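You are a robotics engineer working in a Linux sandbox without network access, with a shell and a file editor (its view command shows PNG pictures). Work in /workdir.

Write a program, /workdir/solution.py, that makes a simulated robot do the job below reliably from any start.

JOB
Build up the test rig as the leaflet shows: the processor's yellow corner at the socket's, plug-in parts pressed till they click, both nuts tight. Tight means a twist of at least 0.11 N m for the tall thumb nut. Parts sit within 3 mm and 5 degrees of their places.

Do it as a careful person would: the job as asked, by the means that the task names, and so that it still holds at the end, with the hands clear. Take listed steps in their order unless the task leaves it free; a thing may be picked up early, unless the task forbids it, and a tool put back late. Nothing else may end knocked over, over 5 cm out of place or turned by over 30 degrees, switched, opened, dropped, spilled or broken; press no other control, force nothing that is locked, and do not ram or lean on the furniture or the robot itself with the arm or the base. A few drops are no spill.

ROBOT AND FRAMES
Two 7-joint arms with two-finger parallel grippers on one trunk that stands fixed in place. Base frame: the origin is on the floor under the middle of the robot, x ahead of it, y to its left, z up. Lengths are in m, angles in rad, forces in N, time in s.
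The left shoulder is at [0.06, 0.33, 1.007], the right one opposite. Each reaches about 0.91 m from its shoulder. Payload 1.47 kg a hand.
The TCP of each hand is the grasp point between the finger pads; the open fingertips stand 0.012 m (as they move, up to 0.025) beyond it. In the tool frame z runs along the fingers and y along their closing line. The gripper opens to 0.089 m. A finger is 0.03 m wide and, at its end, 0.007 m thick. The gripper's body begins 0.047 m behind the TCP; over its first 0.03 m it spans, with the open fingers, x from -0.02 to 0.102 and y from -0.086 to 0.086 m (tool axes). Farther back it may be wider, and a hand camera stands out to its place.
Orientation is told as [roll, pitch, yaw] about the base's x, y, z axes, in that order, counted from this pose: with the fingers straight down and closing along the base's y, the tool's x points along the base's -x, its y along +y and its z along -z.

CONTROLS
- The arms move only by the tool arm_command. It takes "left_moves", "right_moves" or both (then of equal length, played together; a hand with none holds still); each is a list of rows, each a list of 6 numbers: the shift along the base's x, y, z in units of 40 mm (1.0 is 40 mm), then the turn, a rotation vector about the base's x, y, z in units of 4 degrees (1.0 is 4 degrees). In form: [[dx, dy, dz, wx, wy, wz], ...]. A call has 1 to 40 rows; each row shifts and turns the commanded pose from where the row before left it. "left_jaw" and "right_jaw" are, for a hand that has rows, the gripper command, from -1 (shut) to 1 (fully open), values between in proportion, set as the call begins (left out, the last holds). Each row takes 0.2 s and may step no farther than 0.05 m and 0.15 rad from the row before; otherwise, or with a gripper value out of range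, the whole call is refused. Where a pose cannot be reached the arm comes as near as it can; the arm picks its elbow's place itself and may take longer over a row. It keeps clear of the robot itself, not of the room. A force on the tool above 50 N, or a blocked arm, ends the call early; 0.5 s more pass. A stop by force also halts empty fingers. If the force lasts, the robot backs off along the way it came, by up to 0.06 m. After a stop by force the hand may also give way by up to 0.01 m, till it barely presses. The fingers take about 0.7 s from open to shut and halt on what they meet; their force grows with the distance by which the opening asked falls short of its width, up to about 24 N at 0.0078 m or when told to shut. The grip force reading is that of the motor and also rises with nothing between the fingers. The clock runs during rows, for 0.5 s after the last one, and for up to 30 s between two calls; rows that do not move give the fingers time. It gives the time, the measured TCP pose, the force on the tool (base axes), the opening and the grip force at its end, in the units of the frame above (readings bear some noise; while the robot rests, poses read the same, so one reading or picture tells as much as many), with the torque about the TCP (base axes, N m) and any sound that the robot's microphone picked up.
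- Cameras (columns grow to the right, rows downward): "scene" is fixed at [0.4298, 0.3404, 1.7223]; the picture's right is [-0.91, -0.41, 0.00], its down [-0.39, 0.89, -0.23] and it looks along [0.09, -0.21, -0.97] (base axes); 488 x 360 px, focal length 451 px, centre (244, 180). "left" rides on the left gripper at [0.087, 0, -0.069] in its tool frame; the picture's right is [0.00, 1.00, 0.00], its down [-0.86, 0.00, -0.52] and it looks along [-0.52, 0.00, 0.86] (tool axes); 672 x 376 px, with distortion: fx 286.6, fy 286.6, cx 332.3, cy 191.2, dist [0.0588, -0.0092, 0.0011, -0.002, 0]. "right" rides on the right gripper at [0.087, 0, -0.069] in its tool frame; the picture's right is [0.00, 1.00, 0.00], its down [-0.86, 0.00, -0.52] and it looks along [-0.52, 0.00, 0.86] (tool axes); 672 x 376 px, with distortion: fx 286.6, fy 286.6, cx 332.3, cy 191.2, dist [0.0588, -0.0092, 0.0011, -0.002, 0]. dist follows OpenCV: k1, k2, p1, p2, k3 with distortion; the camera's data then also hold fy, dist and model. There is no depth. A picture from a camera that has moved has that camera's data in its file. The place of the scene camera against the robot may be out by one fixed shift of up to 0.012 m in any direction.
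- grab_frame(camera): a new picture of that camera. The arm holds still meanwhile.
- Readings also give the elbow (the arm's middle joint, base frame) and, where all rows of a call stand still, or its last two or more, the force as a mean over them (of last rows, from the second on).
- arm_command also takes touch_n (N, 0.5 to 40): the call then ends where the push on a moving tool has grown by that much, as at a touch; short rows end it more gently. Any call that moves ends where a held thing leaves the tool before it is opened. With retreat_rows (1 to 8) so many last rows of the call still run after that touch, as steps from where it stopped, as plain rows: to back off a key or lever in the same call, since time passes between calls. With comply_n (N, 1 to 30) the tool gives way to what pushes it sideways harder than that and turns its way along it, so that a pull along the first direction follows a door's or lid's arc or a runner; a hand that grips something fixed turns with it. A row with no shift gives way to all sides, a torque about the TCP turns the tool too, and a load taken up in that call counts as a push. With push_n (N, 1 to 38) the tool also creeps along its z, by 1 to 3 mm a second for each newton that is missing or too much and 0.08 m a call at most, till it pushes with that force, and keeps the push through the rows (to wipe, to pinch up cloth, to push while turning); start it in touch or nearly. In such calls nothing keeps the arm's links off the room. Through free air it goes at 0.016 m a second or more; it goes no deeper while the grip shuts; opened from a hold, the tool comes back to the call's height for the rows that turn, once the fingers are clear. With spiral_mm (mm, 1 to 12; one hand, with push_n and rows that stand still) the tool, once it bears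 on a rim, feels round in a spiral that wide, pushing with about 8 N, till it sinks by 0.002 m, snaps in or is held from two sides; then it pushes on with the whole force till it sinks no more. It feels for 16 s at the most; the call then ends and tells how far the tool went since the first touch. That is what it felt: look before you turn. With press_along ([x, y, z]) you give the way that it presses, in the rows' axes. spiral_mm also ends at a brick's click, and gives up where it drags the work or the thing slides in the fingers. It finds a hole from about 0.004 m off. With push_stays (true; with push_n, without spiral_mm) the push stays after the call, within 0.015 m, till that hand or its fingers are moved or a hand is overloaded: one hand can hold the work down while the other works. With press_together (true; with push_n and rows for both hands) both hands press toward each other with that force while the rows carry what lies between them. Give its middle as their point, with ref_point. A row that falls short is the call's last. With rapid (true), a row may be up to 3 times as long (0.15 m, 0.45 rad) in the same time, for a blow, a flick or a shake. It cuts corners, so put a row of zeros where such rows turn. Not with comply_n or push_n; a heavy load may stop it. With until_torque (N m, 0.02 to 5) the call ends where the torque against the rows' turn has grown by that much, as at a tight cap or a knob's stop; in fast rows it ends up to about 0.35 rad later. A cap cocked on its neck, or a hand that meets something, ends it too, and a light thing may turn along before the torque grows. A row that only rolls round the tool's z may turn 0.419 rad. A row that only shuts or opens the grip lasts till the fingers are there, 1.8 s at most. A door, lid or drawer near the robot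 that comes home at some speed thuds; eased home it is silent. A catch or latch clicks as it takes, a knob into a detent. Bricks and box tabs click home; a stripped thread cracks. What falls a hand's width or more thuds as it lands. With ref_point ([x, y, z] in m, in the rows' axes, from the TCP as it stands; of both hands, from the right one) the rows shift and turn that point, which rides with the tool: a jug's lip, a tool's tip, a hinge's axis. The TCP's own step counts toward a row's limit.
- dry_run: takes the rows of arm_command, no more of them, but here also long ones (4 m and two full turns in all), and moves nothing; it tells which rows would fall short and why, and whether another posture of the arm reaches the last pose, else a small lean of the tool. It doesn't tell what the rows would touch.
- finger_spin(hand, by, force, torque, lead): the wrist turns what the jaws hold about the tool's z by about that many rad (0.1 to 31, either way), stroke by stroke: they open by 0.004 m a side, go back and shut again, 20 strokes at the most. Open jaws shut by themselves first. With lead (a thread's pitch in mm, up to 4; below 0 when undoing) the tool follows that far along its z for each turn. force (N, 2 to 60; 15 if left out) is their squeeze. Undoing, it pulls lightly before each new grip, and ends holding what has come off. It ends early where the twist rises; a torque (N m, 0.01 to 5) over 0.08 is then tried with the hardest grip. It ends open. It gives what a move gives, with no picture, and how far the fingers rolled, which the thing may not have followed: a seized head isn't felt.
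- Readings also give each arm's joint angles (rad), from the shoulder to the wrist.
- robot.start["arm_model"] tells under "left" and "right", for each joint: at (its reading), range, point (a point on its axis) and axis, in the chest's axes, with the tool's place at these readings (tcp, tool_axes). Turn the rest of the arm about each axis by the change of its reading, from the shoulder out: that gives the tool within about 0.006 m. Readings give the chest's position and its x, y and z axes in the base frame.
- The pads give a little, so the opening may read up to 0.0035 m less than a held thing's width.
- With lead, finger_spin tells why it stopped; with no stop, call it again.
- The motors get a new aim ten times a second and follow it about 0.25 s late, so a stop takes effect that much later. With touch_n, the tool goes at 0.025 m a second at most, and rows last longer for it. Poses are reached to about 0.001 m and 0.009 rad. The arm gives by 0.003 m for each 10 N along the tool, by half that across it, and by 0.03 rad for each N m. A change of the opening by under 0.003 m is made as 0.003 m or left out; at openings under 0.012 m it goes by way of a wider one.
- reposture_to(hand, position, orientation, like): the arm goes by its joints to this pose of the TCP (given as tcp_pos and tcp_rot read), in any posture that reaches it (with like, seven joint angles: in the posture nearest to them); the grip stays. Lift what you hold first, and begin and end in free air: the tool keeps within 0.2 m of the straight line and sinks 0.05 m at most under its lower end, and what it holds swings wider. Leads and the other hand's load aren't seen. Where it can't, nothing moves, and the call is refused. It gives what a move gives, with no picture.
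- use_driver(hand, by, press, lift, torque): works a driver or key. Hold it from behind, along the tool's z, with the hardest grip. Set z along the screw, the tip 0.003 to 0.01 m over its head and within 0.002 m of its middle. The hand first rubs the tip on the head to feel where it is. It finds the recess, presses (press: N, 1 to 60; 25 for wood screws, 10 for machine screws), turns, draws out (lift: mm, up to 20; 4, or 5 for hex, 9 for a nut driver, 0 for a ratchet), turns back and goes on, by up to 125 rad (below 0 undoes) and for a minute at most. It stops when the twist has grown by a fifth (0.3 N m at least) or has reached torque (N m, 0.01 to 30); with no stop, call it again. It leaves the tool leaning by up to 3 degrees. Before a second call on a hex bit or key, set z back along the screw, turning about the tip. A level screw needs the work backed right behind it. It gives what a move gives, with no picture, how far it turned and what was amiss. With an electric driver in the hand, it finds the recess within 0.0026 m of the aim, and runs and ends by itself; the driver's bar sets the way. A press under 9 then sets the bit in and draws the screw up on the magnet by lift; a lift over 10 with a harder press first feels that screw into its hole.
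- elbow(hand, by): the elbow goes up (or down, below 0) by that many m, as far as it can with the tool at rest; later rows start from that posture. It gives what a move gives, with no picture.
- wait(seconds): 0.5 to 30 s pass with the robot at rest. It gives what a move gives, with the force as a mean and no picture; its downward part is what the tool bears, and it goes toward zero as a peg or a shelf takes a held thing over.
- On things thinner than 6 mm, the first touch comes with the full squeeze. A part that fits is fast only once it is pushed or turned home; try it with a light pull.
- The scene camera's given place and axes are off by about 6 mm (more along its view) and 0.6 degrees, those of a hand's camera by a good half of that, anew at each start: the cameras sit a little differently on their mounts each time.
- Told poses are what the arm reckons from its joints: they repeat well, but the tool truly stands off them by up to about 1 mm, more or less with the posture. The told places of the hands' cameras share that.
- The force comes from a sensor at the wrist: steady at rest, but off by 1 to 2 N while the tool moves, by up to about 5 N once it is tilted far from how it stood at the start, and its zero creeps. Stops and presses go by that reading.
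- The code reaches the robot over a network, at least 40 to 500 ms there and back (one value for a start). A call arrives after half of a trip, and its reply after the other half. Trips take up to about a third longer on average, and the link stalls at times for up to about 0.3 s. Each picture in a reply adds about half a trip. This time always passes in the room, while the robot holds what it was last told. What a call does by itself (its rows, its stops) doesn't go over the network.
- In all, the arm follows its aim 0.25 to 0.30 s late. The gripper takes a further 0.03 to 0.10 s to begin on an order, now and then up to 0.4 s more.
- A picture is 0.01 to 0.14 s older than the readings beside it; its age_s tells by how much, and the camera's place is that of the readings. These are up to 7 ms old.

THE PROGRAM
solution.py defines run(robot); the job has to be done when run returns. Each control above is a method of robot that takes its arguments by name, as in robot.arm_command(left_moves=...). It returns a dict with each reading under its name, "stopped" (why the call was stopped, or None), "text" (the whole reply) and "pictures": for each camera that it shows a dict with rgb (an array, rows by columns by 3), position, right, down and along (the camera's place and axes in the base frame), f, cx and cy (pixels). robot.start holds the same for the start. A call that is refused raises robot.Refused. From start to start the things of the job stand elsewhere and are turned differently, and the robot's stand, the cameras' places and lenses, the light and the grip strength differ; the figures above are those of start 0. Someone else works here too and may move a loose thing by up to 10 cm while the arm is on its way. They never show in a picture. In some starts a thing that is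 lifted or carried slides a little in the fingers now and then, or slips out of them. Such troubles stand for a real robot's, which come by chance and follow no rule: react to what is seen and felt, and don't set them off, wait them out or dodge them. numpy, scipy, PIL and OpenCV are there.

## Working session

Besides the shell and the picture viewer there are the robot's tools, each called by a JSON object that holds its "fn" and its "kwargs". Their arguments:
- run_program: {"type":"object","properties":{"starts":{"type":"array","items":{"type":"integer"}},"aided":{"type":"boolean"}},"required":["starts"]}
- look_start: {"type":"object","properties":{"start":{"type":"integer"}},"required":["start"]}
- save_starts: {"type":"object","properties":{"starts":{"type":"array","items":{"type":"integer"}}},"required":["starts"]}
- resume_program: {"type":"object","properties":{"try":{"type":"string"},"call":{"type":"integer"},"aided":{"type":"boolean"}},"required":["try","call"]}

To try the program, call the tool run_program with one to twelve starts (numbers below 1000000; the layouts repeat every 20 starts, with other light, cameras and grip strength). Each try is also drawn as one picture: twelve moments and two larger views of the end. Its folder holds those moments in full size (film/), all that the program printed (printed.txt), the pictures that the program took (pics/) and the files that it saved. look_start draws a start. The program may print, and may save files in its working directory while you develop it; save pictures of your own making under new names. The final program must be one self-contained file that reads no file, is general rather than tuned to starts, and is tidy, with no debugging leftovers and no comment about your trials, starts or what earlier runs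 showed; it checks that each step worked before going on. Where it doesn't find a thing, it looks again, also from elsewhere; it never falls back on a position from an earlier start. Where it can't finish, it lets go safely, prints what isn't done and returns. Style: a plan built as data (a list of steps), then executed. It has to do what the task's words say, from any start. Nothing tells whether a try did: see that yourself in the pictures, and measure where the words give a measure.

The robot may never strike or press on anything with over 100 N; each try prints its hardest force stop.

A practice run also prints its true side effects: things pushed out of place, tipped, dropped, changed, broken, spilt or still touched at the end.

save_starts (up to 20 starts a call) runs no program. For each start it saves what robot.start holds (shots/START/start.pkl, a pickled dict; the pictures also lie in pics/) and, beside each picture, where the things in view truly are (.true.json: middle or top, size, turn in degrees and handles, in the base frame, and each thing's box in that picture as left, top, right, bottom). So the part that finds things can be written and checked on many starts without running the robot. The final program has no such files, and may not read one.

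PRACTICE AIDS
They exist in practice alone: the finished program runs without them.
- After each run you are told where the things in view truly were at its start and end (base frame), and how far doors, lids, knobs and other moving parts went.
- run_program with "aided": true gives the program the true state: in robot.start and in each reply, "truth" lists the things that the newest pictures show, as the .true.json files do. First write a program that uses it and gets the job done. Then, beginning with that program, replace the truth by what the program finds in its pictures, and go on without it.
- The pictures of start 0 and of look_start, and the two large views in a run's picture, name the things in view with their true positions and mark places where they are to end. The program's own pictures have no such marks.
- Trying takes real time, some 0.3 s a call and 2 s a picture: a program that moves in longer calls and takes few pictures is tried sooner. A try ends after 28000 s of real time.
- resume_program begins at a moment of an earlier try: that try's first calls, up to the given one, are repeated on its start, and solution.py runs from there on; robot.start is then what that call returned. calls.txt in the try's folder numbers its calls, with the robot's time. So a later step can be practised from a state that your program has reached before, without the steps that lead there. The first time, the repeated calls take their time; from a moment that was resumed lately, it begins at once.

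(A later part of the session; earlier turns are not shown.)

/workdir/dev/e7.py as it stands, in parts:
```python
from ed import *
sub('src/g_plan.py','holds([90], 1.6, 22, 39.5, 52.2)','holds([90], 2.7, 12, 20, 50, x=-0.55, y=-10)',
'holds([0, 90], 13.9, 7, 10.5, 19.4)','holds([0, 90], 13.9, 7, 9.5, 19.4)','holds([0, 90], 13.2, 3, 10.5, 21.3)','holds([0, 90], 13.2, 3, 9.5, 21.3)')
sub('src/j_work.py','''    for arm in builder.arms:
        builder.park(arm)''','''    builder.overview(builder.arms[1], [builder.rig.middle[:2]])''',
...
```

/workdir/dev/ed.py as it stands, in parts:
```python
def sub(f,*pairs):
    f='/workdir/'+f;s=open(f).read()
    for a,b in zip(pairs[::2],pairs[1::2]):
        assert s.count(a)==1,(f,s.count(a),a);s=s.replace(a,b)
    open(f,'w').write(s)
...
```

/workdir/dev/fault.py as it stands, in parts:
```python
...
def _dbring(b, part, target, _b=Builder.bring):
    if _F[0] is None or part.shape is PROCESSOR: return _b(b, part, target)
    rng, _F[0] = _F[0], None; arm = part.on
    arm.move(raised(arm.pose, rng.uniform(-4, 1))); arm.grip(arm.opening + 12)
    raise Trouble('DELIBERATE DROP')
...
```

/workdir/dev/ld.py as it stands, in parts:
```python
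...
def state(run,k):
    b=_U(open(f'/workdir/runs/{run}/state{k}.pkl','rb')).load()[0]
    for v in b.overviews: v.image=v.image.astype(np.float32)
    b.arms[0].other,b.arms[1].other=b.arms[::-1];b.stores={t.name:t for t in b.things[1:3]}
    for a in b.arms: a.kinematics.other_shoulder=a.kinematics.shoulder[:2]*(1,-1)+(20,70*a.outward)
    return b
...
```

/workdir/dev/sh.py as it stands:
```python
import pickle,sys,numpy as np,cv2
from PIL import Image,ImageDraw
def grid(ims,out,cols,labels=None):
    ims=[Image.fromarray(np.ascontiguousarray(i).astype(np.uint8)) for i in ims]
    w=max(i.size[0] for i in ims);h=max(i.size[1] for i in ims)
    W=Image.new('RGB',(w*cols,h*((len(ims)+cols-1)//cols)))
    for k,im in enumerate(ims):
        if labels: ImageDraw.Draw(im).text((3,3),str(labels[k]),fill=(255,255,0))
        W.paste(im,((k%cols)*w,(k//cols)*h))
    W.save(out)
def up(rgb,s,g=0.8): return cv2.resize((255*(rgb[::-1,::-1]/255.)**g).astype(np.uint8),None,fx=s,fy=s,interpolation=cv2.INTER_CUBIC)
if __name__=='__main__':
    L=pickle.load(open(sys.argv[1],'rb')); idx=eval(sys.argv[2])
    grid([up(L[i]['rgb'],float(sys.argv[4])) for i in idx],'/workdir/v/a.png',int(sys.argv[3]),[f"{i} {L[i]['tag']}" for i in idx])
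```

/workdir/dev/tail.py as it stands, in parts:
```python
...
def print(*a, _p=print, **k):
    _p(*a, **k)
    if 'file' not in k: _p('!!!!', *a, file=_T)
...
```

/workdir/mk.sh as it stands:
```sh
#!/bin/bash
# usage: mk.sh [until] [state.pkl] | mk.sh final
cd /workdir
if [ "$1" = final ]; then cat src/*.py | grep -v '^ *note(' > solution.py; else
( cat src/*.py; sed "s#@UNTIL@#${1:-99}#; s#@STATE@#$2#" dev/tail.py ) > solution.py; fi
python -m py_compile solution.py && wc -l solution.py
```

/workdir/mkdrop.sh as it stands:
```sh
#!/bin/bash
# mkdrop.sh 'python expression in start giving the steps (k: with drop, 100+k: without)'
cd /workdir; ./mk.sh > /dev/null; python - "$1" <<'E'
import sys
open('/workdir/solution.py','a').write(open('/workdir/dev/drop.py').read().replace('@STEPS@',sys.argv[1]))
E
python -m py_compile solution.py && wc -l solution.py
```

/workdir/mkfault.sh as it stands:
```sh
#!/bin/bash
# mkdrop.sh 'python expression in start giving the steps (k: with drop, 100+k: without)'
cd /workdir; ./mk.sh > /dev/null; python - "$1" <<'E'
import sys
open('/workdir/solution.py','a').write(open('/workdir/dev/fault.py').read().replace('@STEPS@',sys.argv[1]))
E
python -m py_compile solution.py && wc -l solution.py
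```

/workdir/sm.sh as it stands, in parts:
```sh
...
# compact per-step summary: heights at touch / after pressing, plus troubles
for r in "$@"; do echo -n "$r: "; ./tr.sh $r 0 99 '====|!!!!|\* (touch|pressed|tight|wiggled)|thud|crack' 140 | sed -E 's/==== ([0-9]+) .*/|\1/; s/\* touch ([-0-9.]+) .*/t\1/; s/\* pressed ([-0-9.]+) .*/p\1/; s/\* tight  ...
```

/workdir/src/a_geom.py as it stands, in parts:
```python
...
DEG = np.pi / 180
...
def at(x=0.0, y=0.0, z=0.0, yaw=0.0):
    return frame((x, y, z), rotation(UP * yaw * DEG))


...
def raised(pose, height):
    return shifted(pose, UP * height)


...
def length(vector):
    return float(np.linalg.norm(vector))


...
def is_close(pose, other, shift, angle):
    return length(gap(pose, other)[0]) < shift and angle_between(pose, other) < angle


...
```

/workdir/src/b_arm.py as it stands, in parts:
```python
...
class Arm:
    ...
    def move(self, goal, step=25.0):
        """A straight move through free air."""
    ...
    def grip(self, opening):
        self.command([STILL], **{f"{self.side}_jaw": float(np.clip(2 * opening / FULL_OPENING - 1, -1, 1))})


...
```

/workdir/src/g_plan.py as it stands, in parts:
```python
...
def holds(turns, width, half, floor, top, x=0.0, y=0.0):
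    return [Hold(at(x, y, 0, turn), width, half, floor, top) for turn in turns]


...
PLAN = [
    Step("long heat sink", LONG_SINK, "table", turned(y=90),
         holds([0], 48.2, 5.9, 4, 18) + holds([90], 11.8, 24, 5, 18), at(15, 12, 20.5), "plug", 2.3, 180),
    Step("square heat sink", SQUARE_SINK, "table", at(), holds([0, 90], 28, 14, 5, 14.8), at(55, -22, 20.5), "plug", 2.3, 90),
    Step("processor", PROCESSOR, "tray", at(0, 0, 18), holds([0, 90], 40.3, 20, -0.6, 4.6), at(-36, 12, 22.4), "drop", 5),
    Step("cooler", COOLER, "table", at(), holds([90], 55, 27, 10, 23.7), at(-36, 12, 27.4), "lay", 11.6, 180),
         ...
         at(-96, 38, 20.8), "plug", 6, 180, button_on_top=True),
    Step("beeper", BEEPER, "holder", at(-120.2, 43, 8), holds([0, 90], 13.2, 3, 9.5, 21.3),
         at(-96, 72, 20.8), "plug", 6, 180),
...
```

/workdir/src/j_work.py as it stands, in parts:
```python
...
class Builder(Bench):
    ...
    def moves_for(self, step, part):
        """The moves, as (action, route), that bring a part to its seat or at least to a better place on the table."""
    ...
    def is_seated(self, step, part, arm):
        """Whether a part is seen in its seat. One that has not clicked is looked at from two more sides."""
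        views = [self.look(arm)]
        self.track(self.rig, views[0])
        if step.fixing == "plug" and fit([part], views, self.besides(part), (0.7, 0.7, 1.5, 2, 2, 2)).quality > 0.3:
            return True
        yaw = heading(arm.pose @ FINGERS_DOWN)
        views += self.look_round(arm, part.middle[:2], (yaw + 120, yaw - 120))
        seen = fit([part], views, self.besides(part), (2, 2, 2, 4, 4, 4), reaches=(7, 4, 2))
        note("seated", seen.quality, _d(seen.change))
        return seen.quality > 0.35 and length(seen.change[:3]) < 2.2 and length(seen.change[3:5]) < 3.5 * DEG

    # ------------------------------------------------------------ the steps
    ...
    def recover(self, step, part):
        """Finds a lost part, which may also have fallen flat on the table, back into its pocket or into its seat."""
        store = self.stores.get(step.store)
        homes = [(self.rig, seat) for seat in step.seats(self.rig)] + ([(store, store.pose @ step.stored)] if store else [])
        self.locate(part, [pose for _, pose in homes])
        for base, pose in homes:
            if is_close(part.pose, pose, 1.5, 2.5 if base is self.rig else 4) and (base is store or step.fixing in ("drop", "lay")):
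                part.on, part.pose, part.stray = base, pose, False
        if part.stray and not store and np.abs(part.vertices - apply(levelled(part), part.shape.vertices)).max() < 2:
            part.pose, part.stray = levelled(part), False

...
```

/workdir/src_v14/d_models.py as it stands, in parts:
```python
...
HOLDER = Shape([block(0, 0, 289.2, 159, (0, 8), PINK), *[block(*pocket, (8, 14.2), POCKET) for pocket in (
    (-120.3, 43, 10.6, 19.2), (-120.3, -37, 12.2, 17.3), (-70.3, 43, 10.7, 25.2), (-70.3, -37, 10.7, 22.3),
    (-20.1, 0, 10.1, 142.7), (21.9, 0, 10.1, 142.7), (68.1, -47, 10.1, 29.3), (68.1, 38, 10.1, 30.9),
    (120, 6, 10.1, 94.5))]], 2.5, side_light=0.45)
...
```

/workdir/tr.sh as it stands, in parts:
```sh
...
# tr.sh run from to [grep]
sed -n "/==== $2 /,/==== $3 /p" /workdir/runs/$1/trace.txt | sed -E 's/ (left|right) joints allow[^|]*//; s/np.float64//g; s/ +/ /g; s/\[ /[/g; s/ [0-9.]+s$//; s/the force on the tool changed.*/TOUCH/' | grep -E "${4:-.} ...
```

```bash
cd /workdir; for r in runs/017_* runs/022_* runs/014_*; do awk -v r=${r#runs/} '/^====/{s=$3} /\* seated/{print s, r, $0}' $r/trace.txt; done | sed -E 's/\* seated//; s/[][]/ /g' | awk '{t=sqrt($7*$7+$8*$8); printf "%s %s q%.2f xy%.2f z%.2f tilt%.2f yaw%.2f\n",$1,$2,$3,sqrt($4*$4+$5*$5),$6,t,$9}' > /tmp/seated.txt; for k in processor cooler first second; do echo $k $(grep -c "^$k" /tmp/seated.txt); for c in 4 5 6; do grep "^$k" /tmp/seated.txt | awk -v c=$c '{x=$c; sub(/^[a-z]+/,"",x); print x}' | sort -n | tr '\n' ' '; echo; done; done; grep -vE '^(processor|cooler|first|second)' /tmp/seated.txt
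```

```text
processor 29
0.09 0.14 0.15 0.15 0.18 0.18 0.19 0.20 0.21 0.29 0.30 0.30 0.31 0.32 0.33 0.34 0.34 0.34 0.36 0.36 0.38 0.38 0.44 0.47 0.50 0.50 0.52 0.58 1.57 
-0.00 0.06 0.19 0.29 0.35 0.41 0.41 0.43 0.44 0.45 0.51 0.55 0.57 0.58 0.60 0.61 0.64 0.64 0.66 0.67 0.78 0.79 0.79 0.82 0.83 0.83 0.88 0.92 2.10 
0.03 0.07 0.11 0.16 0.27 0.28 0.34 0.40 0.43 0.50 0.50 0.52 0.53 0.61 0.63 0.64 0.68 0.72 0.73 0.77 0.79 0.89 0.92 0.93 1.22 1.27 1.30 2.58 4.52 
cooler 28
0.24 0.31 0.34 0.38 0.38 0.39 0.39 0.42 0.45 0.45 0.46 0.47 0.47 0.48 0.48 0.48 0.50 0.58 0.59 0.60 0.60 0.63 0.65 0.66 0.66 0.77 0.78 0.80 
-0.33 -0.26 -0.23 -0.08 -0.07 -0.03 0.00 0.03 0.05 0.05 0.07 0.12 0.15 0.16 0.18 0.19 0.21 0.23 0.27 0.31 0.39 0.41 0.43 0.43 0.43 0.47 0.51 0.52 
0.04 0.04 0.06 0.13 0.14 0.14 0.19 0.19 0.25 0.26 0.27 0.28 0.28 0.28 0.32 0.34 0.34 0.38 0.38 0.42 0.42 0.44 0.46 0.53 0.55 0.57 0.60 0.62 
first 27
0.04 0.07 0.14 0.14 0.16 0.19 0.21 0.21 0.22 0.22 0.22 0.23 0.25 0.26 0.27 0.30 0.31 0.32 0.33 0.33 0.34 0.34 0.37 0.38 0.52 0.55 0.56 
-0.67 -0.65 -0.58 -0.53 -0.48 -0.45 -0.43 -0.42 -0.42 -0.36 -0.35 -0.35 -0.34 -0.29 -0.29 -0.27 -0.26 -0.26 -0.22 -0.11 -0.11 -0.04 -0.04 0.05 0.06 0.32 0.41 
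0.10 0.16 0.17 0.24 0.25 0.26 0.30 0.34 0.35 0.37 0.40 0.41 0.42 0.42 0.43 0.45 0.52 0.54 0.61 0.66 0.66 0.77 0.82 0.87 0.95 0.97 1.04 
second 27
0.05 0.06 0.06 0.07 0.07 0.08 0.10 0.15 0.15 0.17 0.18 0.20 0.21 0.25 0.27 0.27 0.27 0.30 0.32 0.32 0.35 0.39 0.40 0.42 0.51 0.53 0.55 
-0.68 -0.52 -0.46 -0.39 -0.37 -0.36 -0.34 -0.31 -0.25 -0.24 -0.24 -0.22 -0.22 -0.22 -0.19 -0.19 -0.17 -0.15 -0.14 0.02 0.05 0.10 0.13 0.15 0.16 0.29 0.37 
0.07 0.08 0.09 0.11 0.14 0.14 0.17 0.20 0.23 0.23 0.25 0.28 0.36 0.37 0.38 0.38 0.38 0.42 0.42 0.45 0.49 0.50 0.51 0.53 0.61 0.63 0.79 
```

```bash
cd /workdir; for r in runs/017_* runs/022_* runs/024_start38; do echo -n "${r#runs/} "; sed -n '/==== 12 /,/==== 13 /p' $r/trace.txt | grep -E 'route|\* (touch|spiral|pressed|wiggled|measured)|_jaw.: -1.0|sight beeper|!!!!' | sed -E 's/np.float64//g; s/array//g; s/ +/ /g; s/.*route take (_d)?install \(.(.).*slant., ([0-9]+), ([0-9]+).*/R \2 \3 \4/; s/.*_jaw.: -1.0.* w ([0-9.]+).*/w\1/; s/.*sight beeper q([0-9.]+) n[0-9]+ (\[.*\]).*/\2/; s/\* touch ([-0-9.]+).*/t\1/; s/\* spiral /s/; s/\* pressed /p/' | awk '/^\[/{l=$0; next} /^w/{print l} {print}' | tr '\n' ' ' | cut -c1-190; echo; done
```

```text
017_start24 R l 0 0 [ 0.07 0.32 -0. 1.63 -0.03 0.03] w13.6  t0.71  p-1.49 

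017_start25 R l 0 0 [-0.02 -0.17 -0. -0.37 0.02 0.02] w13.7  t0.61  p-1.39 

017_start26 R l 0 0 [ 0.15 -0.26 -0.01 -0.55 -0.35 0.05] w13.6  t0.88  p-0.72 

017_start27 R l 0 0 [ 0.11 -0.02 -0. 0.39 -0.19 0.03] w13.7  t0.65  p-1.35 

017_start28 R l 0 0 [ 0.1 0.05 -0.01 0.74 -0.13 -0.01] w13.6  t1.29  p-0.01 

017_start29 R l 0 0 [-0.05 -0.07 -0.01 0.06 0.09 -0.15] w13.6  t0.78  p-1.12 

017_start30 R l 0 0 [-0. 0.47 -0.01 2.36 -0.02 0.03] w13.7  t3.74  p-1.96 

017_start31 
017_start32 R l 0 0 [ 0.02 -0.01 -0.01 0.32 0.04 0.02] w13.7  t0.19  p-1.31 

017_start33 R l 0 0 [-0.04 0.19 -0.01 0.5 0.08 -0.01] w13.6  t1.31  p-0.09 

017_start34 R l 0 0 [-0.01 0.65 -0.01 2.48 -0.08 -0.04] w13.6  t5.58  s1.18  p-1.02 

017_start35 R l 0 0 [ 0.02 0.33 -0.01 1.15 0. -0.04] w13.6  t0.59  p-0.91 

022_start36 R l 0 0 [ 0.13 0.11 -0.01 1.2 -0.13 -0. ] w13.6  t0.04  p-1.96 

022_start37 R l 0 0 [ 0.07 0.14 -0.01 0.46 -0.16 0.05] w13.7  t1.44  p-0.96 

022_start38 R l 0 0 [ 0.04 0.06 -0.01 0.45 0.14 0. ] w13.5  t2.77  * wiggled  p-2.73 

022_start39 R l 0 0 [-0.05 0.02 -0.01 0.52 0.24 -0.01] w13.4  t0.46  p-1.54 

022_start40 R l 0 0 [ 0.05 -0.01 -0.01 0.29 -0.08 -0.03] w13.6  t0.95  p-0.55 

022_start41 R l 0 0 [ 0.01 0.09 -0. 0.85 0.02 -0. ] w13.7  t-0.19  p-2.99 

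022_start42 R l 0 0 [-0.01 -0.08 -0.01 -0.35 -0.09 -0.01] w13.7  t1.07  p-1.33 

022_start43 R l 0 0 [ 0.07 -0.19 -0. -0.21 -0.08 0.03] w13.6  t0.41  p-0.99 

022_start44 R l 0 0 [ 0.04 0.13 -0. 0.95 0. -0. ] w13.6  t1.21  p-1.19 

022_start45 R l 0 0 [ 0.06 0.14 -0.01 1.67 0.03 0.02] w13.5  t3.71  p-0.79 

022_start46 R l 0 0 [-0.06 0.28 -0.01 1.82 0.23 -0.04] w13.6  t1.5  p-0.1 

022_start51 R r 0 0 [-0.05 0.09 -0.01 0.4 0.28 -0.03] w13.7  t3.27  * wiggled  p-4.13 

024_start38 R l 0 0 [ 0.09 0.2 -0.01 0.19 0.22 0.01] w13.5 !!!! beeper: DELIBERATE DROP [ 0.09 0.2 -0.01 0.19 0.22 0.01] w0.0 !!!! beeper: it slipped out of the fingers R l 1 0 [ 0.09 0.2 -0.01 0.19 0.2
```

```bash
cd /workdir; grep 'tilt2.58' /tmp/seated.txt; sed -n '/==== 12 /,$p' runs/024_start38/trace.txt | sed -E 's/np.float64//g; s/array//g; s/ +/ /g; s/the force on the tool changed.*/TOUCH/' | grep -v 'track\|measure' | cut -c1-170
```

```text
processor 022_start37 q0.95 xy0.19 z0.78 tilt2.58 yaw0.42
==== 12 beeper (call 132)
 route take _dinstall ('l', (2.5), 'w13.2/27.2', '', 'slant', 0, 0, ([ 0., 0., 35.]), ([ 0., 0., -1.])) 2.1s
133 268s arm_ l [351.1 37.6 876. ] F [0.3 0. 0.1] w 12.9 
134 271s repo l [337.4 335. 875.1] F [0.5 0.2 0.5] w 12.9 
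135 272s arm_ l {'left_jaw': -0.39} [337.4 334.8 875.1] F [0.5 0.1 0.2] w 26.7 
136 pic left ([0.337, 0.335, 0.758], -91.0, 0)
 fit#59 sight beeper q1.00 n82 [ 0.08 0.03 -0. 0.97 0.07 0.01] 0.0s
137 277s arm_ l {'touch_n': 5} [337.8 335.3 810.2] F [ 0.8 -0.1 0.4] w 26.7 
138 pic left ([0.337, 0.335, 0.758], -91.0, 0)
 fit#61 sight beeper q0.93 n80 [ 0.02 0.11 -0.01 0.55 0.29 0.03] 0.0s
139 279s arm_ l {'touch_n': 5} [337.9 335.3 799.6] F [0.4 0.2 0.3] w 26.7 
140 pic left ([0.337, 0.335, 0.758], -91.0, 0)
 fit#63 sight beeper q0.88 n82 [ 0.09 0.2 -0.01 0.19 0.22 0.01] 0.0s
141 281s arm_ l {'touch_n': 3.0} [338.3 335.3 782.4] F [ 0.6 -0.1 0. ] w 26.7 
 * short -0.14
142 282s arm_ l {'left_jaw': -1.0} [338.3 335.2 782.7] F [ 0.3 -0.1 0.8] w 13.5 
143 284s arm_ l [338. 335.3 791.8] F [ 0.3 -0.1 0. ] w 13.5 
 * lifted [-0.3 0. 0. ]
144 285s arm_ l [338.2 335.3 792.9] F [ 0.6 -0.2 0. ] w 13.5 
145 286s arm_ l {'left_jaw': -0.43} [338.2 335.3 792.9] F [0.6 0. 0.1] w 25.1 
!!!! beeper: DELIBERATE DROP
146 288s arm_ l {'left_jaw': -1.0} [338.1 335.4 793.5] F [0.3 0.2 2.6] w 0.0 
!!!! beeper: it slipped out of the fingers
148 290s arm_ l [336.9 335.8 875.9] F [0.4 0. 0.2] w 0.0 
149 294s repo l [337.9 335.3 875.3] F [0.3 0. 0.1] w 0.0 
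150 pic left ([0.337, 0.335, 0.758], -91.0, 0)
151 297s repo l [338.1 335.6 875.3] F [ 0.4 -0.1 0.2] w 0.0 
152 pic left ([0.337, 0.335, 0.758], -91.0, 0)
153 300s repo l [338.1 335.4 875.3] F [0.4 0. 0.2] w 0.0 
154 pic left ([0.337, 0.335, 0.758], -91.0, 0)
155 307s repo l [400.5 232.9 874.7] F [ 0.5 -0.2 0. ] w 0.0 
156 pic left ([0.337, 0.335, 0.758], -91.0, 0)
 * locate#64 q1.00 s9451 [338.09 334.91 758.46] tilt 1 8.5s
 route take _dinstall ('l', (2.6), 'w13.2/27.2', '', 'slant', 1, 0, ([ 0., 0., 35.]), ([ 0., 0., -1.])) 1.4s
157 324s repo l [338.3 335. 875.4] F [0.7 0. 0.3] w 0.0 
158 325s arm_ l {'left_jaw': -0.39} [338.3 335. 875.5] F [0.7 0.1 0.3] w 26.7 
159 pic left ([0.337, 0.335, 0.758], -91.0, 0)
 fit#65 follow beeper q1.00 n455 [ 0.02 0. 0.02 0. 0. -0.32] 0.1s
 fit#66 follow beeper q1.00 n82 [ 0.13 -0.03 -0.01 0. 0. -0.11] 0.0s
160 329s arm_ l {'touch_n': 5} [336.7 335.1 809.6] F [0.4 0. 0.3] w 26.7 
161 pic left ([0.337, 0.335, 0.758], -91.0, 0)
 fit#67 follow beeper q0.98 n535 [-0.14 0.05 -0.11 0. 0. 0.14] 0.1s
 fit#68 follow beeper q0.92 n80 [-0.05 0.06 -0.09 -0. -0. 0.11] 0.0s
162 330s arm_ l {'touch_n': 5} [337. 335.1 798.6] F [0.8 0. 0.4] w 26.7 
163 pic left ([0.337, 0.335, 0.758], -91.0, 0)
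 fit#69 follow beeper q0.98 n615 [ 0.07 -0.05 0.08 0. -0. -0.02] 0.1s
 fit#70 follow beeper q0.91 n80 [ 0.11 -0.08 -0.08 0. -0. 0.2 ] 0.0s
164 333s arm_ l {'touch_n': 3.0} [337.8 335.3 781.8] F [0.6 0.2 0.2] w 26.7 
 * short -0.34
165 334s arm_ l {'left_jaw': -1.0} [337.7 335.3 781.8] F [0.7 0. 0.2] w 13.2 
166 335s arm_ l [337.5 335. 790.5] F [ 0.7 0.1 -0.1] w 13.2 
 * lifted [ 0.1 -0.1 -0.3]
167 337s arm_ l [337. 334.8 884.1] F [0.6 0.2 0.2] w 13.2 
168 341s repo l [354.7 143.7 884.4] F [0.6 0.1 0.1] w 13.2 
169 pic left ([0.354, 0.144, 0.861], 74.0, 1)
170 345s arm_ l {'touch_n': 5} [354.5 143.4 826.3] F [0.6 0.3 0.3] w 13.2 
171 pic left ([0.354, 0.143, 0.803], 73.0, 0)
172 347s arm_ l {'touch_n': 5} [354.4 142.9 811.7] F [0.7 0.2 0.3] w 13.2 
173 pic left ([0.354, 0.143, 0.788], 73.0, 0)
174 349s arm_ l {'touch_n': 3.0} [354.9 143.2 805.5] F [0.6 0.1 0.1] w 13.2 
175 350s arm_ l {'touch_n': 2.5} [355.3 142.9 801.1] F [0.6 0.1 0.3] w 13.2 stopped in row 5 (left hand): TOUCH
 * touch 5.5 [0.6 0.1 0.3]
176 363s arm_ l {'push_n': 8, 'spiral_mm': 3} [348.9 150.4 800.5] F [-0.1 -1.4 10.2] w 13.2 the left tool went since the first touch: [-0.0061, 0.0078, -0.0005]
 * spiral 4.9
177 365s arm_ l {'push_n': 20} [349. 149.6 799.4] F [-2.1 0. 21.3] w 13.2 
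178 370s arm_ l {'push_n': 5} [348.6 153.8 798.8] F [1.9 2.5 3.6] w 13.2 
 * wiggled
179 372s arm_ l {'push_n': 22} [348.3 153.4 797.6] F [-2.4 4.6 23.9] w 13.2 
180 377s arm_ l {'push_n': 5} [347. 154.2 792.6] F [-0.3 1.6 5.2] w 13.2 
 * wiggled
181 380s arm_ l {'push_n': 24} [346.6 154.3 792.3] F [-5.1 6.5 26.6] w 13.2 
182 381s arm_ l {'push_n': 1.5} [347.5 152.9 792.7] F [0.7 0. 0.7] w 13.2 
183 383s arm_ l [347.4 153.1 818.1] F [0.6 0.1 0.1] w 13.2 
184 385s arm_ l [347.4 153. 884.5] F [0.8 0.2 0.1] w 13.2 
185 386s arm_ l [346.9 153.2 894.4] F [0.7 0. 0.1] w 13.2 
186 392s repo l [ 430.3 0.4 1030.5] F [0.6 0. 0.3] w 13.2 
187 393s arm_ l [ 429.6 -0.1 1020. ] F [0.9 0.1 0.4] w 13.2 
188 394s arm_ r {'right_jaw': 1.0} [ 329.8 -480.2 1000.4] F [-0.3 -0.4 -0.1] w 88.8 
189 399s repo r [ 429.9 -200.3 989.5] F [-0.2 -0.3 -0.1] w 88.8 
190 401s arm_ r [ 430.3 -111.1 988.6] F [-0.1 -0.4 -0.5] w 88.8 
191 pic right ([0.429, -0.02, 1.02], -5.0, 90)
192 404s arm_ r [ 429.8 -99.3 1074.1] F [-0.3 -0.5 -0.1] w 88.8 
193 pic right ([0.429, -0.02, 1.02], -5.0, 90)
194 406s arm_ r [ 430.3 -199.5 1104.3] F [-0.2 -0.2 0. ] w 88.8 
195 pic left ([0.429, -0.02, 1.02], -5.0, 90)
!!!! beeper: it did not click home
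196 408s arm_ l {'left_jaw': -1.0} [ 429.6 -0.5 1019.7] F [0.7 0.2 0.4] w 13.2 
 route _dinstall ('l', (0.8), 'w13.2/21.2', '', 'slant', 90, 3, ([-1., -0., 30.]), ([ 0., 0., -1.])) 0.1s
197 412s repo r [ 329.9 -480.1 999.9] F [ 0. -0.4 0. ] w 88.8 
198 415s repo l [355.8 143.7 880.2] F [0.5 0.2 0.2] w 13.2 
199 pic left ([0.354, 0.143, 0.859], -98.0, 4)
200 419s arm_ l {'touch_n': 5} [354.8 142.4 821.2] F [0.6 0.1 0.2] w 13.2 
201 pic left ([0.354, 0.143, 0.801], -98.0, 4)
202 421s arm_ l {'touch_n': 5} [355.3 142.9 806.3] F [ 0.5 0.1 -0.2] w 13.2 
203 pic left ([0.354, 0.143, 0.786], -98.0, 4)
204 423s arm_ l {'touch_n': 3.0} [355.7 142.8 800.4] F [0.5 0.1 0. ] w 13.2 
205 425s arm_ l {'touch_n': 2.5} [356.1 143.1 796.7] F [1. 0.3 0.2] w 13.2 stopped in row 5 (left hand): TOUCH
 * touch 5.64 [1. 0.3 0.2]
 * spiral 5.24
207 434s arm_ l {'push_n': 20} [355.1 143.3 791.3] F [-1.2 1. 21.2] w 13.2 heard: snap
208 435s arm_ l {'push_n': 1.5} [355.2 143.2 791.4] F [ 3.9 -1.9 0.3] w 13.2 
 * pressed 0.34
209 436s arm_ l {'left_jaw': -0.52} [353.1 144.4 790. ] F [0.7 0. 0.2] w 21.1 
210 438s arm_ l [354. 144.1 835.3] F [ 0.8 0.2 -0.1] w 21.1 
211 pic left ([0.354, 0.144, 0.771], -94.0, 0)
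 fit#85 is_seated beeper q0.63 n84 [-0.55 0.39 -0.51 -1.95 1.58 -0.05] 0.1s
212 440s arm_ l [354.2 144.3 876.3] F [0.6 0. 0.1] w 21.1 
213 443s repo l [329.3 480.2 999.7] F [0.8 0.2 0.1] w 21.1 
!!!! cpu 87
```

```bash
cd /workdir; python - <<'E'
exec(open('dev/ed.py').read())
sub('src/g_plan.py','''at(-120.2, 43, 8), holds([0, 90], 13.2, 3, 9.5, 21.3),''','''at(-120.2, 43, 8), holds([15, 105], 13.2, 3, 9.5, 21.3),  # on its flats''')
sub('src/j_work.py','''        return seen.quality > 0.35 and length(seen.change[:3]) < 2.2 and length(seen.change[3:5]) < 3.5 * DEG
''','''        shift, tilt = (1.5, 2.3) if step.fixing == "drop" else (2.2, 3.5)
        return seen.quality > 0.35 and length(seen.change[:3]) < shift and length(seen.change[3:5]) < tilt * DEG
''')
sub('dev/fault.py',"arm.move(raised(arm.pose, rng.uniform(-4, 1))); arm.grip(arm.opening + 12)","arm.move(raised(arm.pose, rng.uniform(-4, 1))); arm.grip(arm.opening + 12); arm.move(raised(arm.pose, 60))")
E
./mkfault.sh '[2, 112, (13,7,9,14)[start%4]]'
```

```text
2404 solution.py
```

{"fn": "run_program", "kwargs": {"starts": [44,45,38,51], "aided": true}}

```text
start 44: the program ran to its end; ended at 291 s after 165 calls; force stops 0; side effects: none; picture: runs/025_start44/film.png
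truly, at the start (base frame, m): test rig middle [0.597, 0.076, 0.76], turned -89.0 degrees; test processor middle [0.505, -0.103, 0.76], turned -87.0 degrees; processor cooler middle [0.653, -0.112, 0.752], turned 114.0 degrees; memory module middle [0.63, 0.301, 0.765], turned -179.0 degrees; memory module middle [0.672, 0.302, 0.765], turned -179.0 degrees; graphics card middle [0.764, 0.304, 0.783], turned -89.0 degrees; network card middle [0.711, 0.336, 0.778], turned -89.0 degrees; flash drive middle [0.718, 0.256, 0.788], turned -89.0 degrees; round beeper middle [0.529, 0.342, 0.758], turned -89.0 degrees; start module middle [0.53, 0.262, 0.759], turned -89.0 degrees; code display middle [0.577, 0.343, 0.765], turned -89.0 degrees; clock module middle [0.579, 0.263, 0.765], turned -89.0 degrees; square heat sink middle [0.811, -0.179, 0.747], turned -59.0 degrees; long heat sink middle [0.784, 0.124, 0.746], turned -164.0 degrees; tall thumb nut middle [0.488, -0.155, 0.764], turned 93.0 degrees; tall thumb nut middle [0.528, -0.189, 0.764], turned 93.0 degrees
truly, at the end (base frame, m): test rig middle [0.597, 0.076, 0.76], turned -89.0 degrees; test processor middle [0.561, 0.087, 0.765], turned -89.0 degrees; processor cooler middle [0.653, -0.112, 0.752], turned 114.0 degrees; memory module middle [0.629, 0.301, 0.765], turned -179.0 degrees; memory module middle [0.671, 0.302, 0.765], turned -179.0 degrees; graphics card middle [0.691, 0.089, 0.796], turned -89.0 degrees; network card middle [0.71, 0.336, 0.778], turned -89.0 degrees; flash drive middle [0.716, 0.256, 0.788], turned -89.0 degrees; round beeper middle [0.5, 0.147, 0.771], turned 87.0 degrees; start module middle [0.529, 0.263, 0.759], turned -89.0 degrees; code display middle [0.576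, 0.343, 0.765], turned -89.0 degrees; clock module middle [0.577, 0.263, 0.765], turned -89.0 degrees; square heat sink middle [0.811, -0.179, 0.747], turned -59.0 degrees; long heat sink middle [0.784, 0.124, 0.746], turned -164.0 degrees; tall thumb nut middle [0.488, -0.155, 0.764], turned 93.0 degrees; tall thumb nut middle [0.528, -0.189, 0.764], turned 93.0 degrees
beeper: it slipped out of the fingers
graphics card: DELIBERATE DROP
cpu 74

start 45: the program ran to its end; ended at 360 s after 166 calls; force stops 0; side effects: none; picture: runs/025_start45/film.png
truly, at the start (base frame, m): test rig middle [0.546, -0.032, 0.76], turned -89.0 degrees; test processor middle [0.443, -0.204, 0.76], turned -93.0 degrees; processor cooler middle [0.535, -0.218, 0.752], turned -91.0 degrees; memory module middle [0.567, 0.181, 0.765], turned 176.0 degrees; memory module middle [0.609, 0.178, 0.765], turned 176.0 degrees; graphics card middle [0.701, 0.172, 0.783], turned -94.0 degrees; network card middle [0.651, 0.209, 0.778], turned -94.0 degrees; flash drive middle [0.65, 0.129, 0.788], turned -94.0 degrees; round beeper middle [0.47, 0.23, 0.758], turned -94.0 degrees; start module middle [0.464, 0.151, 0.759], turned -94.0 degrees; code display middle [0.517, 0.227, 0.765], turned -94.0 degrees; clock module middle [0.513, 0.148, 0.765], turned -94.0 degrees; square heat sink middle [0.702, -0.016, 0.747], turned -15.0 degrees; long heat sink middle [0.715, -0.196, 0.746], turned 51.0 degrees; tall thumb nut middle [0.421, -0.253, 0.764], turned 87.0 degrees; tall thumb nut middle [0.457, -0.291, 0.764], turned 87.0 degrees
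truly, at the end (base frame, m): test rig middle [0.546, -0.032, 0.76], turned -89.0 degrees; test processor middle [0.51, -0.021, 0.765], turned -89.0 degrees; processor cooler middle [0.535, -0.218, 0.752], turned -91.0 degrees; memory module middle [0.567, 0.181, 0.765], turned 176.0 degrees; memory module middle [0.517, -0.094, 0.778], turned -89.0 degrees; graphics card middle [0.701, 0.173, 0.783], turned -94.0 degrees; network card middle [0.651, 0.209, 0.778], turned -94.0 degrees; flash drive middle [0.65, 0.129, 0.788], turned -94.0 degrees; round beeper middle [0.45, 0.039, 0.771], turned -90.0 degrees; start module middle [0.464, 0.151, 0.759], turned -94.0 degrees; code display middle [0.517, 0.227, 0.765], turned -94.0 degrees; clock module middle [0.512, 0.148, 0.765], turned -94.0 degrees; square heat sink middle [0.702, -0.016, 0.747], turned -15.0 degrees; long heat sink middle [0.715, -0.196, 0.746], turned 51.0 degrees; tall thumb nut middle [0.421, -0.253, 0.764], turned 87.0 degrees; tall thumb nut middle [0.457, -0.291, 0.764], turned 87.0 degrees
processor: it is not in its seat
first memory module: DELIBERATE DROP
cpu 92

start 38: the program ran to its end; ended at 362 s after 170 calls; force stops 0; side effects: none; picture: runs/025_start38/film.png
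truly, at the start (base frame, m): test rig middle [0.449, 0.071, 0.76], turned -91.0 degrees; test processor middle [0.335, -0.097, 0.76], turned -94.0 degrees; processor cooler middle [0.474, -0.139, 0.752], turned -13.0 degrees; memory module middle [0.436, 0.29, 0.765], turned 179.0 degrees; memory module middle [0.478, 0.289, 0.765], turned 179.0 degrees; graphics card middle [0.571, 0.288, 0.783], turned -91.0 degrees; network card middle [0.519, 0.322, 0.778], turned -91.0 degrees; flash drive middle [0.522, 0.241, 0.788], turned -91.0 degrees; round beeper middle [0.337, 0.335, 0.758], turned -91.0 degrees; start module middle [0.336, 0.255, 0.759], turned -91.0 degrees; code display middle [0.385, 0.334, 0.765], turned -91.0 degrees; clock module middle [0.384, 0.254, 0.765], turned -91.0 degrees; square heat sink middle [0.625, -0.031, 0.747], turned 69.0 degrees; long heat sink middle [0.638, 0.041, 0.746], turned 113.0 degrees; tall thumb nut middle [0.312, -0.146, 0.764], turned 86.0 degrees; tall thumb nut middle [0.347, -0.185, 0.764], turned 86.0 degrees
truly, at the end (base frame, m): test rig middle [0.449, 0.071, 0.76], turned -91.0 degrees; test processor middle [0.413, 0.083, 0.765], turned -91.0 degrees; processor cooler middle [0.474, -0.139, 0.752], turned -13.0 degrees; memory module middle [0.436, 0.29, 0.765], turned 179.0 degrees; memory module middle [0.478, 0.289, 0.765], turned 179.0 degrees; graphics card middle [0.571, 0.288, 0.783], turned -91.0 degrees; flash drive middle [0.522, 0.241, 0.788], turned -91.0 degrees; round beeper middle [0.354, 0.144, 0.771], turned 89.0 degrees; start module middle [0.335, 0.255, 0.759], turned -91.0 degrees; code display middle [0.385, 0.334, 0.765], turned -91.0 degrees; clock module middle [0.351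, 0.036, 0.778], turned -91.0 degrees; square heat sink middle [0.625, -0.031, 0.747], turned 69.0 degrees; long heat sink middle [0.638, 0.041, 0.746], turned 113.0 degrees; tall thumb nut middle [0.312, -0.146, 0.764], turned 86.0 degrees; tall thumb nut middle [0.347, -0.185, 0.764], turned 86.0 degrees; cooler fan middle [0.585, -0.156, 0.746], turned 173.0 degrees
processor: it is not in its seat
clock module: DELIBERATE DROP
cpu 88

start 51: the program ran to its end; ended at 342 s after 151 calls; force stops 0; side effects: none; picture: runs/025_start51/film.png
truly, at the start (base frame, m): test rig middle [0.381, -0.03, 0.76], turned -93.0 degrees; test processor middle [0.275, -0.207, 0.76], turned -90.0 degrees; processor cooler middle [0.36, -0.214, 0.752], turned -89.0 degrees; memory module middle [0.36, 0.183, 0.765], turned -178.0 degrees; memory module middle [0.402, 0.184, 0.765], turned -178.0 degrees; graphics card middle [0.494, 0.188, 0.783], turned -88.0 degrees; network card middle [0.441, 0.219, 0.778], turned -88.0 degrees; flash drive middle [0.448, 0.139, 0.788], turned -88.0 degrees; clock module middle [0.309, 0.144, 0.765], turned -88.0 degrees; square heat sink middle [0.538, -0.195, 0.747], turned 85.0 degrees; long heat sink middle [0.419, -0.288, 0.746], turned 95.0 degrees; tall thumb nut middle [0.255, -0.258, 0.764], turned 90.0 degrees; tall thumb nut middle [0.293, -0.294, 0.764], turned 90.0 degrees; cooler fan middle [0.476, -0.222, 0.746], turned -79.0 degrees; card holder middle [0.38, 0.183, 0.748], turned -88.0 degrees; processor holder middle [0.275, -0.245, 0.749], turned -90.0 degrees
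truly, at the end (base frame, m): test rig middle [0.381, -0.03, 0.76], turned -93.0 degrees; test processor middle [0.345, -0.016, 0.765], turned -93.0 degrees; processor cooler middle [0.36, -0.214, 0.752], turned -89.0 degrees; memory module middle [0.359, 0.183, 0.765], turned -178.0 degrees; memory module middle [0.401, 0.184, 0.765], turned -178.0 degrees; graphics card middle [0.494, 0.188, 0.783], turned -88.0 degrees; network card middle [0.438, 0.016, 0.791], turned -93.0 degrees; flash drive middle [0.448, 0.139, 0.788], turned -88.0 degrees; round beeper middle [0.289, 0.047, 0.771], turned -93.0 degrees; start module middle [0.261, 0.142, 0.759], turned -88.0 degrees; code display middle [0.306, 0.224, 0.765], turned -88.0 degrees; clock module middle [0.309, 0.144, 0.765], turned -88.0 degrees; square heat sink middle [0.538, -0.195, 0.747], turned 85.0 degrees; long heat sink middle [0.419, -0.288, 0.746], turned 95.0 degrees; tall thumb nut middle [0.255, -0.258, 0.764], turned 90.0 degrees; tall thumb nut middle [0.293, -0.294, 0.764], turned 90.0 degrees
network card: DELIBERATE DROP
cpu 62
```

```bash
cd /workdir; for s in 44 45 38 51; do echo "--- $s"; sed -n '/==== 2 /,$p' runs/025_start$s/trace.txt | awk '/====/{b=($2==12)} /====|!!!!|route|\* (OFFSET|locate|touch|spiral|pressed|seated|wiggled|measured)|push_n.: 2.5/{print; next} b&&/pic|_jaw.: -1.0/' | sed -E 's/np.float64//g; s/array//g; s/ +/ /g; s/^[0-9]+ pic [a-z]+ \(\[.*\], ([-0-9.]+), ([0-9]+)\)/y\1/; s/.*_jaw.: -1.0.* w ([0-9.]+).*/w\1/; s/.slant.*//; s/(touch [-0-9.]+).*/\1/' | cut -c1-120 | awk '/^====/{printf "\n"} {printf "%s |", $0}'; echo; done
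```

```text
--- 44

==== 2 processor (call 38) | route take _dinstall ('r', (2.4), 'w40.3/54.3', '',  | * OFFSET 1.86 49.16 | * touch 4.28 | * pressed 4.28 | * seated 0.94 [0.5 0.06 0.71 0.24 0.33 0.07] |
==== 12 beeper (call 70) | route take _dinstall ('l', (2.3), 'w13.2/27.2', '',  |y-89.0 |y-89.0 |y-89.0 |w13.2 |!!!! beeper: it slipped out of the fingers |w0.0 |y-89.0 |y-89.0 |y-89.0 | * locate#41 q1.00 s24110 [529.39 341.78 758.43] tilt 1 8.0s | route take _dinstall ('l', (2.2), 'w13.2/27.2', '',  |y-89.0 |y-89.0 |y-89.0 |w13.6 |y85.0 |y85.0 |y85.0 | * touch 3.04 | * pressed -1.86 |y87.0 |
==== 13 graphics card (call 114) | route take _dinstall ('l', (0.8), 'w12.6/26.6', '',  |!!!! graphics card: DELIBERATE DROP | * locate#59 q0.88 s957035 [763.19 303.4 782.7 ] tilt 1 12.6s | route take _dinstall ('l', (1.0), 'w12.6/26.6', '',  | * touch -0.14 | * pressed -1.74 |!!!! cpu 74 |
--- 45

==== 2 processor (call 38) | route take _dinstall ('r', (2.1), 'w40.3/54.3', '',  | * OFFSET 2.13 229.87 | * touch 3.82 | * pressed 3.82 | * seated 0.95 [ 0.23 1.47 1.99 3.31 0.32 -1.96] |!!!! processor: it is not in its seat | * locate#35 q0.95 s596124 [510.55 -19.29 767.1 ] tilt 3 14.3s | route coax ('r', (0.0), 'w0.0/0.0', 'g',  |77 177s arm_ r {'push_n': 2.5} [509.2 -24.3 791.7] F [0.8 1.1 2.4] w 0.0  | * locate#36 q0.97 s655166 [510.15 -20.79 765.22] tilt 1 11.2s |
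==== 12 beeper (call 87) | route take _dinstall ('l', (2.3), 'w13.2/27.2', '',  |y-94.0 |y-94.0 |y-94.0 |w13.2 |y-90.0 |y-89.0 |y-89.0 | * touch -0.69 | * pressed -1.89 |y-90.0 |
==== 7 first memory module (call 116) | route take _dinstall ('l', (0.9), 'w5.7/19.7', '',  |!!!! first memory module: DELIBERATE DROP | * locate#54 q0.97 s697118 [608.24 178.63 764.9 ] tilt 2 12.5s | route take _dinstall ('l', (0.9), 'w5.7/19.7', '',  | * touch 0.85 | * pressed -0.45 |!!!! cpu 92 |
--- 38

==== 2 processor (call 38) | route take _dinstall ('r', (2.4), 'w40.3/54.3', '',  | * OFFSET 1.85 194.82 | * touch 3.59 | * pressed 3.59 | * seated 0.96 [ 2.39 0.17 1.78 -0.52 -3.67 1.33] |!!!! processor: it is not in its seat | * locate#35 q0.94 s544046 [416.13 82.83 767.1 ] tilt 5 13.6s | route coax ('l', (0.1), 'w0.0/0.0', 'g',  |82 185s arm_ l {'push_n': 2.5} [406.9 84.1 792.1] F [0.6 1.2 3.3] w 0.0  | * locate#36 q0.95 s600858 [413.52 83.04 765.49] tilt 0 12.4s |
==== 12 beeper (call 92) | route take _dinstall ('l', (2.6), 'w13.2/27.2', '',  |y-91.0 |y-91.0 |y-91.0 |w13.2 |y89.0 |y89.0 |y89.0 | * touch 2.81 | * pressed -0.99 |y89.0 |
==== 9 clock module (call 116) | route take _dinstall ('l', (1.0), 'w5.2/19.2', '',  |!!!! clock module: DELIBERATE DROP | * locate#54 q0.87 s32518 [384.03 254. 765.37] tilt 2 10.2s | route take _dinstall ('l', (1.0), 'w5.2/19.2', '',  | * touch 6.88 | * spiral -0.42 | * pressed -0.42 |!!!! cpu 88 |
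--- 51

==== 2 processor (call 38) | route take _dinstall ('r', (2.6), 'w40.3/54.3', '',  | * OFFSET 1.91 377.99 | * touch 2.62 | * pressed 2.62 | * seated 0.92 [-0.36 -0.56 0.11 0.51 0.49 0.03] |
==== 12 beeper (call 69) | route take _dinstall ('r', (3.0), 'w13.2/27.2', '',  |y-88.0 |y-88.0 |y-88.0 |w13.2 |y-93.0 |y-93.0 |y-93.0 | * touch 4.34 | * pressed -0.96 |y-93.0 |
==== 14 network card (call 96) | route take _dinstall ('l', (0.7), 'w2.7/16.7', '',  |!!!! network card: DELIBERATE DROP | * locate#52 q0.84 s293225 [440.22 218.58 777.13] tilt 2 14.5s | route take _dinstall ('l', (0.7), 'w2.7/16.7', '',  | * touch 0.14 | * pressed -1.36 |!!!! cpu 62 |
```

```bash
cd /workdir; python - <<'E'
exec(open('dev/ed.py').read())
sub('src/j_work.py','''            if is_close(part.pose, pose, 1.5, 2.5 if base is self.rig else 4) and (base is store or step.fixing in ("drop", "lay")):
''','''            tolerances = (2, 8) if base.shape is HOLDER else (1.5, 2.5)
            if is_close(part.pose, pose, *tolerances) and (base is store or step.fixing in ("drop", "lay")):
''')
E
for r in runs/014_* runs/017_* runs/022_*; do echo -n "${r#runs/}: "; grep '^!!!!' $r/trace.txt | grep -v '!!!! cpu' | sed -E 's/!!!! //; s/it slipped out of the fingers/SLIP/; s/ (module|card|heat sink|thumb nut)//' | cut -c1-50 | head -8 | tr '\n' ';'; echo; done
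```

```text
014_start20: long: the long heat sink is not where it was;cooler: SLIP;cooler: SLIP;
014_start21: 
014_start22: 
014_start23: 
017_start24: 
017_start25: 
017_start26: first: it is not in its seat;
017_start27: square: the square heat sink is not where it was;
017_start28: network: SLIP;network: the fingers did not close on it;flash drive: it is not in its place;
017_start29: processor: SLIP;start: SLIP;start: it did not click home;start: it did not click home;
017_start30: flash drive: SLIP;
017_start31: first: the left arm fell short;first: the left arm fell short;first: the left arm fell short;first: the left arm fell short;first: the left arm fell short;first: the left arm fell short;first: the left arm fell short;first: the left arm fell short;
017_start32: 
017_start33: second: SLIP;
017_start34: cooler: the cooler is not where it was;
017_start35: 
022_start36: 
022_start37: 
022_start38: 
022_start39: long: the long heat sink is not where it was;
022_start40: fan: the fan is not where it was;
022_start41: 
022_start42: long: the long heat sink is not where it was;
022_start43: 
022_start44: cooler: the cooler is not where it was;graphics: SLIP;graphics: it offers no grip;graphics: it did not click home;graphics: SLIP;graphics: the hand met something;graphics: it offers no grip;graphics: it is not where it was;
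022_start45: processor: it is not in its seat;processor: the fingers did not close on it;processor: the fingers did not close on it;processor: the fingers did not close on it;
022_start46: square: the square heat sink is not where it was;
022_start51: cooler: the cooler is not where it was;
```

```bash
cd /workdir; cat dev/x6.py; grep -h -A3 '==== 0 ' runs/022_start3[6-9]/trace.txt | grep route | cut -c1-150
```

```text
exec(open('/workdir/dev/ld.py').read())
import json,time
def note(*a): pass
def truth(s):
    g={}
    for f in sorted(glob.glob(f'/workdir/shots/{s}/pics/*.true.json')):
        T=json.load(open(f));T=T if isinstance(T,list) else T.get('things',T)
        for t in T: g[t['name']]=at(*np.array(t['centre'][:2])*1000,0,t.get('yaw',0))
    return g
ref=state('015_start4',0);g0=truth(4)
print(list(g0))
anchor={'rig':'test rig','holder':'graphics card','tray':'test processor','long heat sink':'long heat sink','square heat sink':'square heat sink','cooler':'processor cooler'}
for s in map(int,sys.argv[1:]):
    b=state('015_start4',0);g=truth(s);out=[]
    for t in b.things:
        if t.name in anchor:
            a=anchor[t.name]
            if a not in g: out.append('no '+a); continue
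            M=g[a]@inverse(g0[a])
            for u in b.group(t): u.pose=M@u.pose
            if t.name=='rig': b.easel.pose=at(*(M[:3,:3]@np.zeros(3)+g[a][:3,3]-g0[a][:3,3]))@b.easel.pose
    b.parts['fan'].pose=at(400,-600,740)
    b.free_spots=lambda:[(0,np.array([330.,0]))]
    for k,st in enumerate(PLAN):
        p=b.parts[st.name]
        if k!=6:
            try:
                r,last=b.route_by_holds(st,p)
                out.append(f"{k}:{r.arm.side[0]}{r.cost:.1f}/{np.arccos(-(p.pose@r.grip)[2,2].clip(-1,1))/DEG:.0f}"+('' if last==b.install else 'T') if r else f'{k}:NONE')
            except Exception as e: out.append(f'{k}:{e!r}')
        p.on,p.pose=b.rig,b.rig.pose@st.seat
    print(s,*out,flush=True)
     route take set_down ('r', np.float64(11.3), 'w48.2/62.2', '', 'slant', 45, 25, array([-21.,   0.,  21.]), array([ 0.7,  0. , -0.7])) 0.7s
     route take set_down ('r', np.float64(11.5), 'w48.2/62.2', '', 'slant', 45, 25, array([-21.,   0.,  21.]), array([ 0.7,  0. , -0.7])) 0.7s
     route take hand_over install ('l', np.float64(3.3), 'w48.2/58.2', '', 'slant', 0, 70, array([-19.,  -0.,   6.]), array([1., 0., 0.])) ('r', np.fl
     route take set_down ('r', np.float64(11.9), 'w48.2/62.2', '', 'slant', 45, 25, array([-21.,   0.,  21.]), array([ 0.7,  0. , -0.7])) 0.7s
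```

```bash
cd /workdir; cat > dev/y3.py <<'E'
exec(open('/workdir/dev/ld.py').read())
import time
def note(*a): pass
for run in sorted(glob.glob('/workdir/runs/022_*'))+sorted(glob.glob('/workdir/runs/017_*')):
    run=run.split('/')[-1];b=state(run,0);st=PLAN[0];p=b.parts[st.name]
    if p.lost: print(run,'lost');continue
    t=time.time();M=b.moves_for(st,p);old=[l for l in open(f'/workdir/runs/{run}/trace.txt') if ' route ' in l][0]
    print(run,[a.__name__ for a,_ in M],M[0][1].arm.side[0],round(M[0][1].cost,1),M[0][1].target[:2,3],f'{time.time()-t:.1f}s |',old[10:55].replace('np.float64',''))
E
python dev/y3.py
```

```text
022_start36 ['take', 'set_down'] r 11.3 [452.    10.92] 0.7s |  take set_down ('r', (11.3), 'w48.2
022_start37 ['take', 'set_down'] r 11.5 [453.82 -59.82] 0.9s |  take set_down ('r', (11.5), 'w48.2
022_start38 ['take', 'hand_over', 'install'] l 3.3 [430.     3.08] 8.4s |  take hand_over install ('l', (3.3)
022_start39 ['take', 'set_down'] r 11.9 [680.   -15.08] 0.7s |  take set_down ('r', (11.9), 'w48.2
022_start40 ['take', 'hand_over', 'install'] r 4.1 [430.    -3.08] 19.7s |  take hand_over install ('r', (4.1)
022_start41 ['take', 'hand_over', 'install'] r 3.1 [430.    -3.08] 7.4s |  take hand_over install ('r', (3.1)
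022_start42 ['take', 'hand_over', 'install'] r 4.2 [430.    -3.08] 10.3s |  take hand_over install ('r', (4.2)
022_start43 ['take', 'set_down'] r 11.7 [463.08 -92.  ] 0.9s |  take set_down ('r', (11.7), 'w48.2
022_start44 ['take', 'hand_over', 'install'] l 4.9 [430.     3.08] 26.2s |  take hand_over install ('l', (4.9)
022_start45 ['take', 'hand_over', 'install'] r 3.2 [430.    -3.08] 8.4s |  take hand_over install ('r', (3.2)
022_start46 ['take', 'hand_over', 'install'] r 3.4 [430.    -3.08] 8.9s |  take hand_over install ('r', (3.4)
022_start51 ['take', 'set_down'] r 12.4 [572.92   0.  ] 0.8s |  take set_down ('r', (12.4), 'w48.2
017_start24 ['take', 'hand_over', 'install'] l 4.9 [430.     3.08] 27.4s |  take hand_over install ('l', (4.9)
017_start25 ['take', 'hand_over', 'install'] r 3.2 [430.    -3.08] 8.1s |  take hand_over install ('r', (3.2)
017_start26 ['take', 'hand_over', 'install'] r 3.4 [430.    -3.08] 7.5s |  take hand_over install ('r', (3.4)
017_start27 ['take', 'set_down'] r 11.9 [431.82  -9.82] 0.6s |  take set_down ('r', (11.9), 'w48.2
017_start28 ['take', 'hand_over', 'install'] l 3.9 [430.     3.08] 7.3s |  take hand_over install ('l', (3.9)
017_start29 ['take', 'set_down'] r 11.9 [453.08 -78.  ] 1.1s |  take set_down ('r', (11.9), 'w48.2
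017_start30 ['take', 'set_down'] r 11.6 [370.   -14.92] 0.5s |  take set_down ('r', (11.6), 'w48.2
017_start31 ['take', 'set_down'] r 12.3 [568.    -3.08] 0.5s |  take set_down ('r', (12.3), 'w48.2
017_start32 ['take', 'set_down'] r 11.7 [402.    22.92] 0.7s |  take set_down ('r', (11.7), 'w48.2
017_start33 ['take', 'set_down'] r 11.7 [508.18 -46.18] 1.0s |  take set_down ('r', (11.7), 'w48.2
017_start34 ['take', 'set_down'] r 12.6 [392.18  21.82] 0.4s |  take set_down ('r', (12.6), 'w48.2
017_start35 ['take', 'set_down'] r 11.6 [400.     8.92] 0.7s |  take set_down ('r', (11.6), 'w48.2
```

```bash
cd /workdir; ./mkdrop.sh '[[13,14,15,10],[8,9,13,15],[0,2,3,4,6],[1,7,14,11,12]][start%4]'
```

```text
2409 solution.py
```

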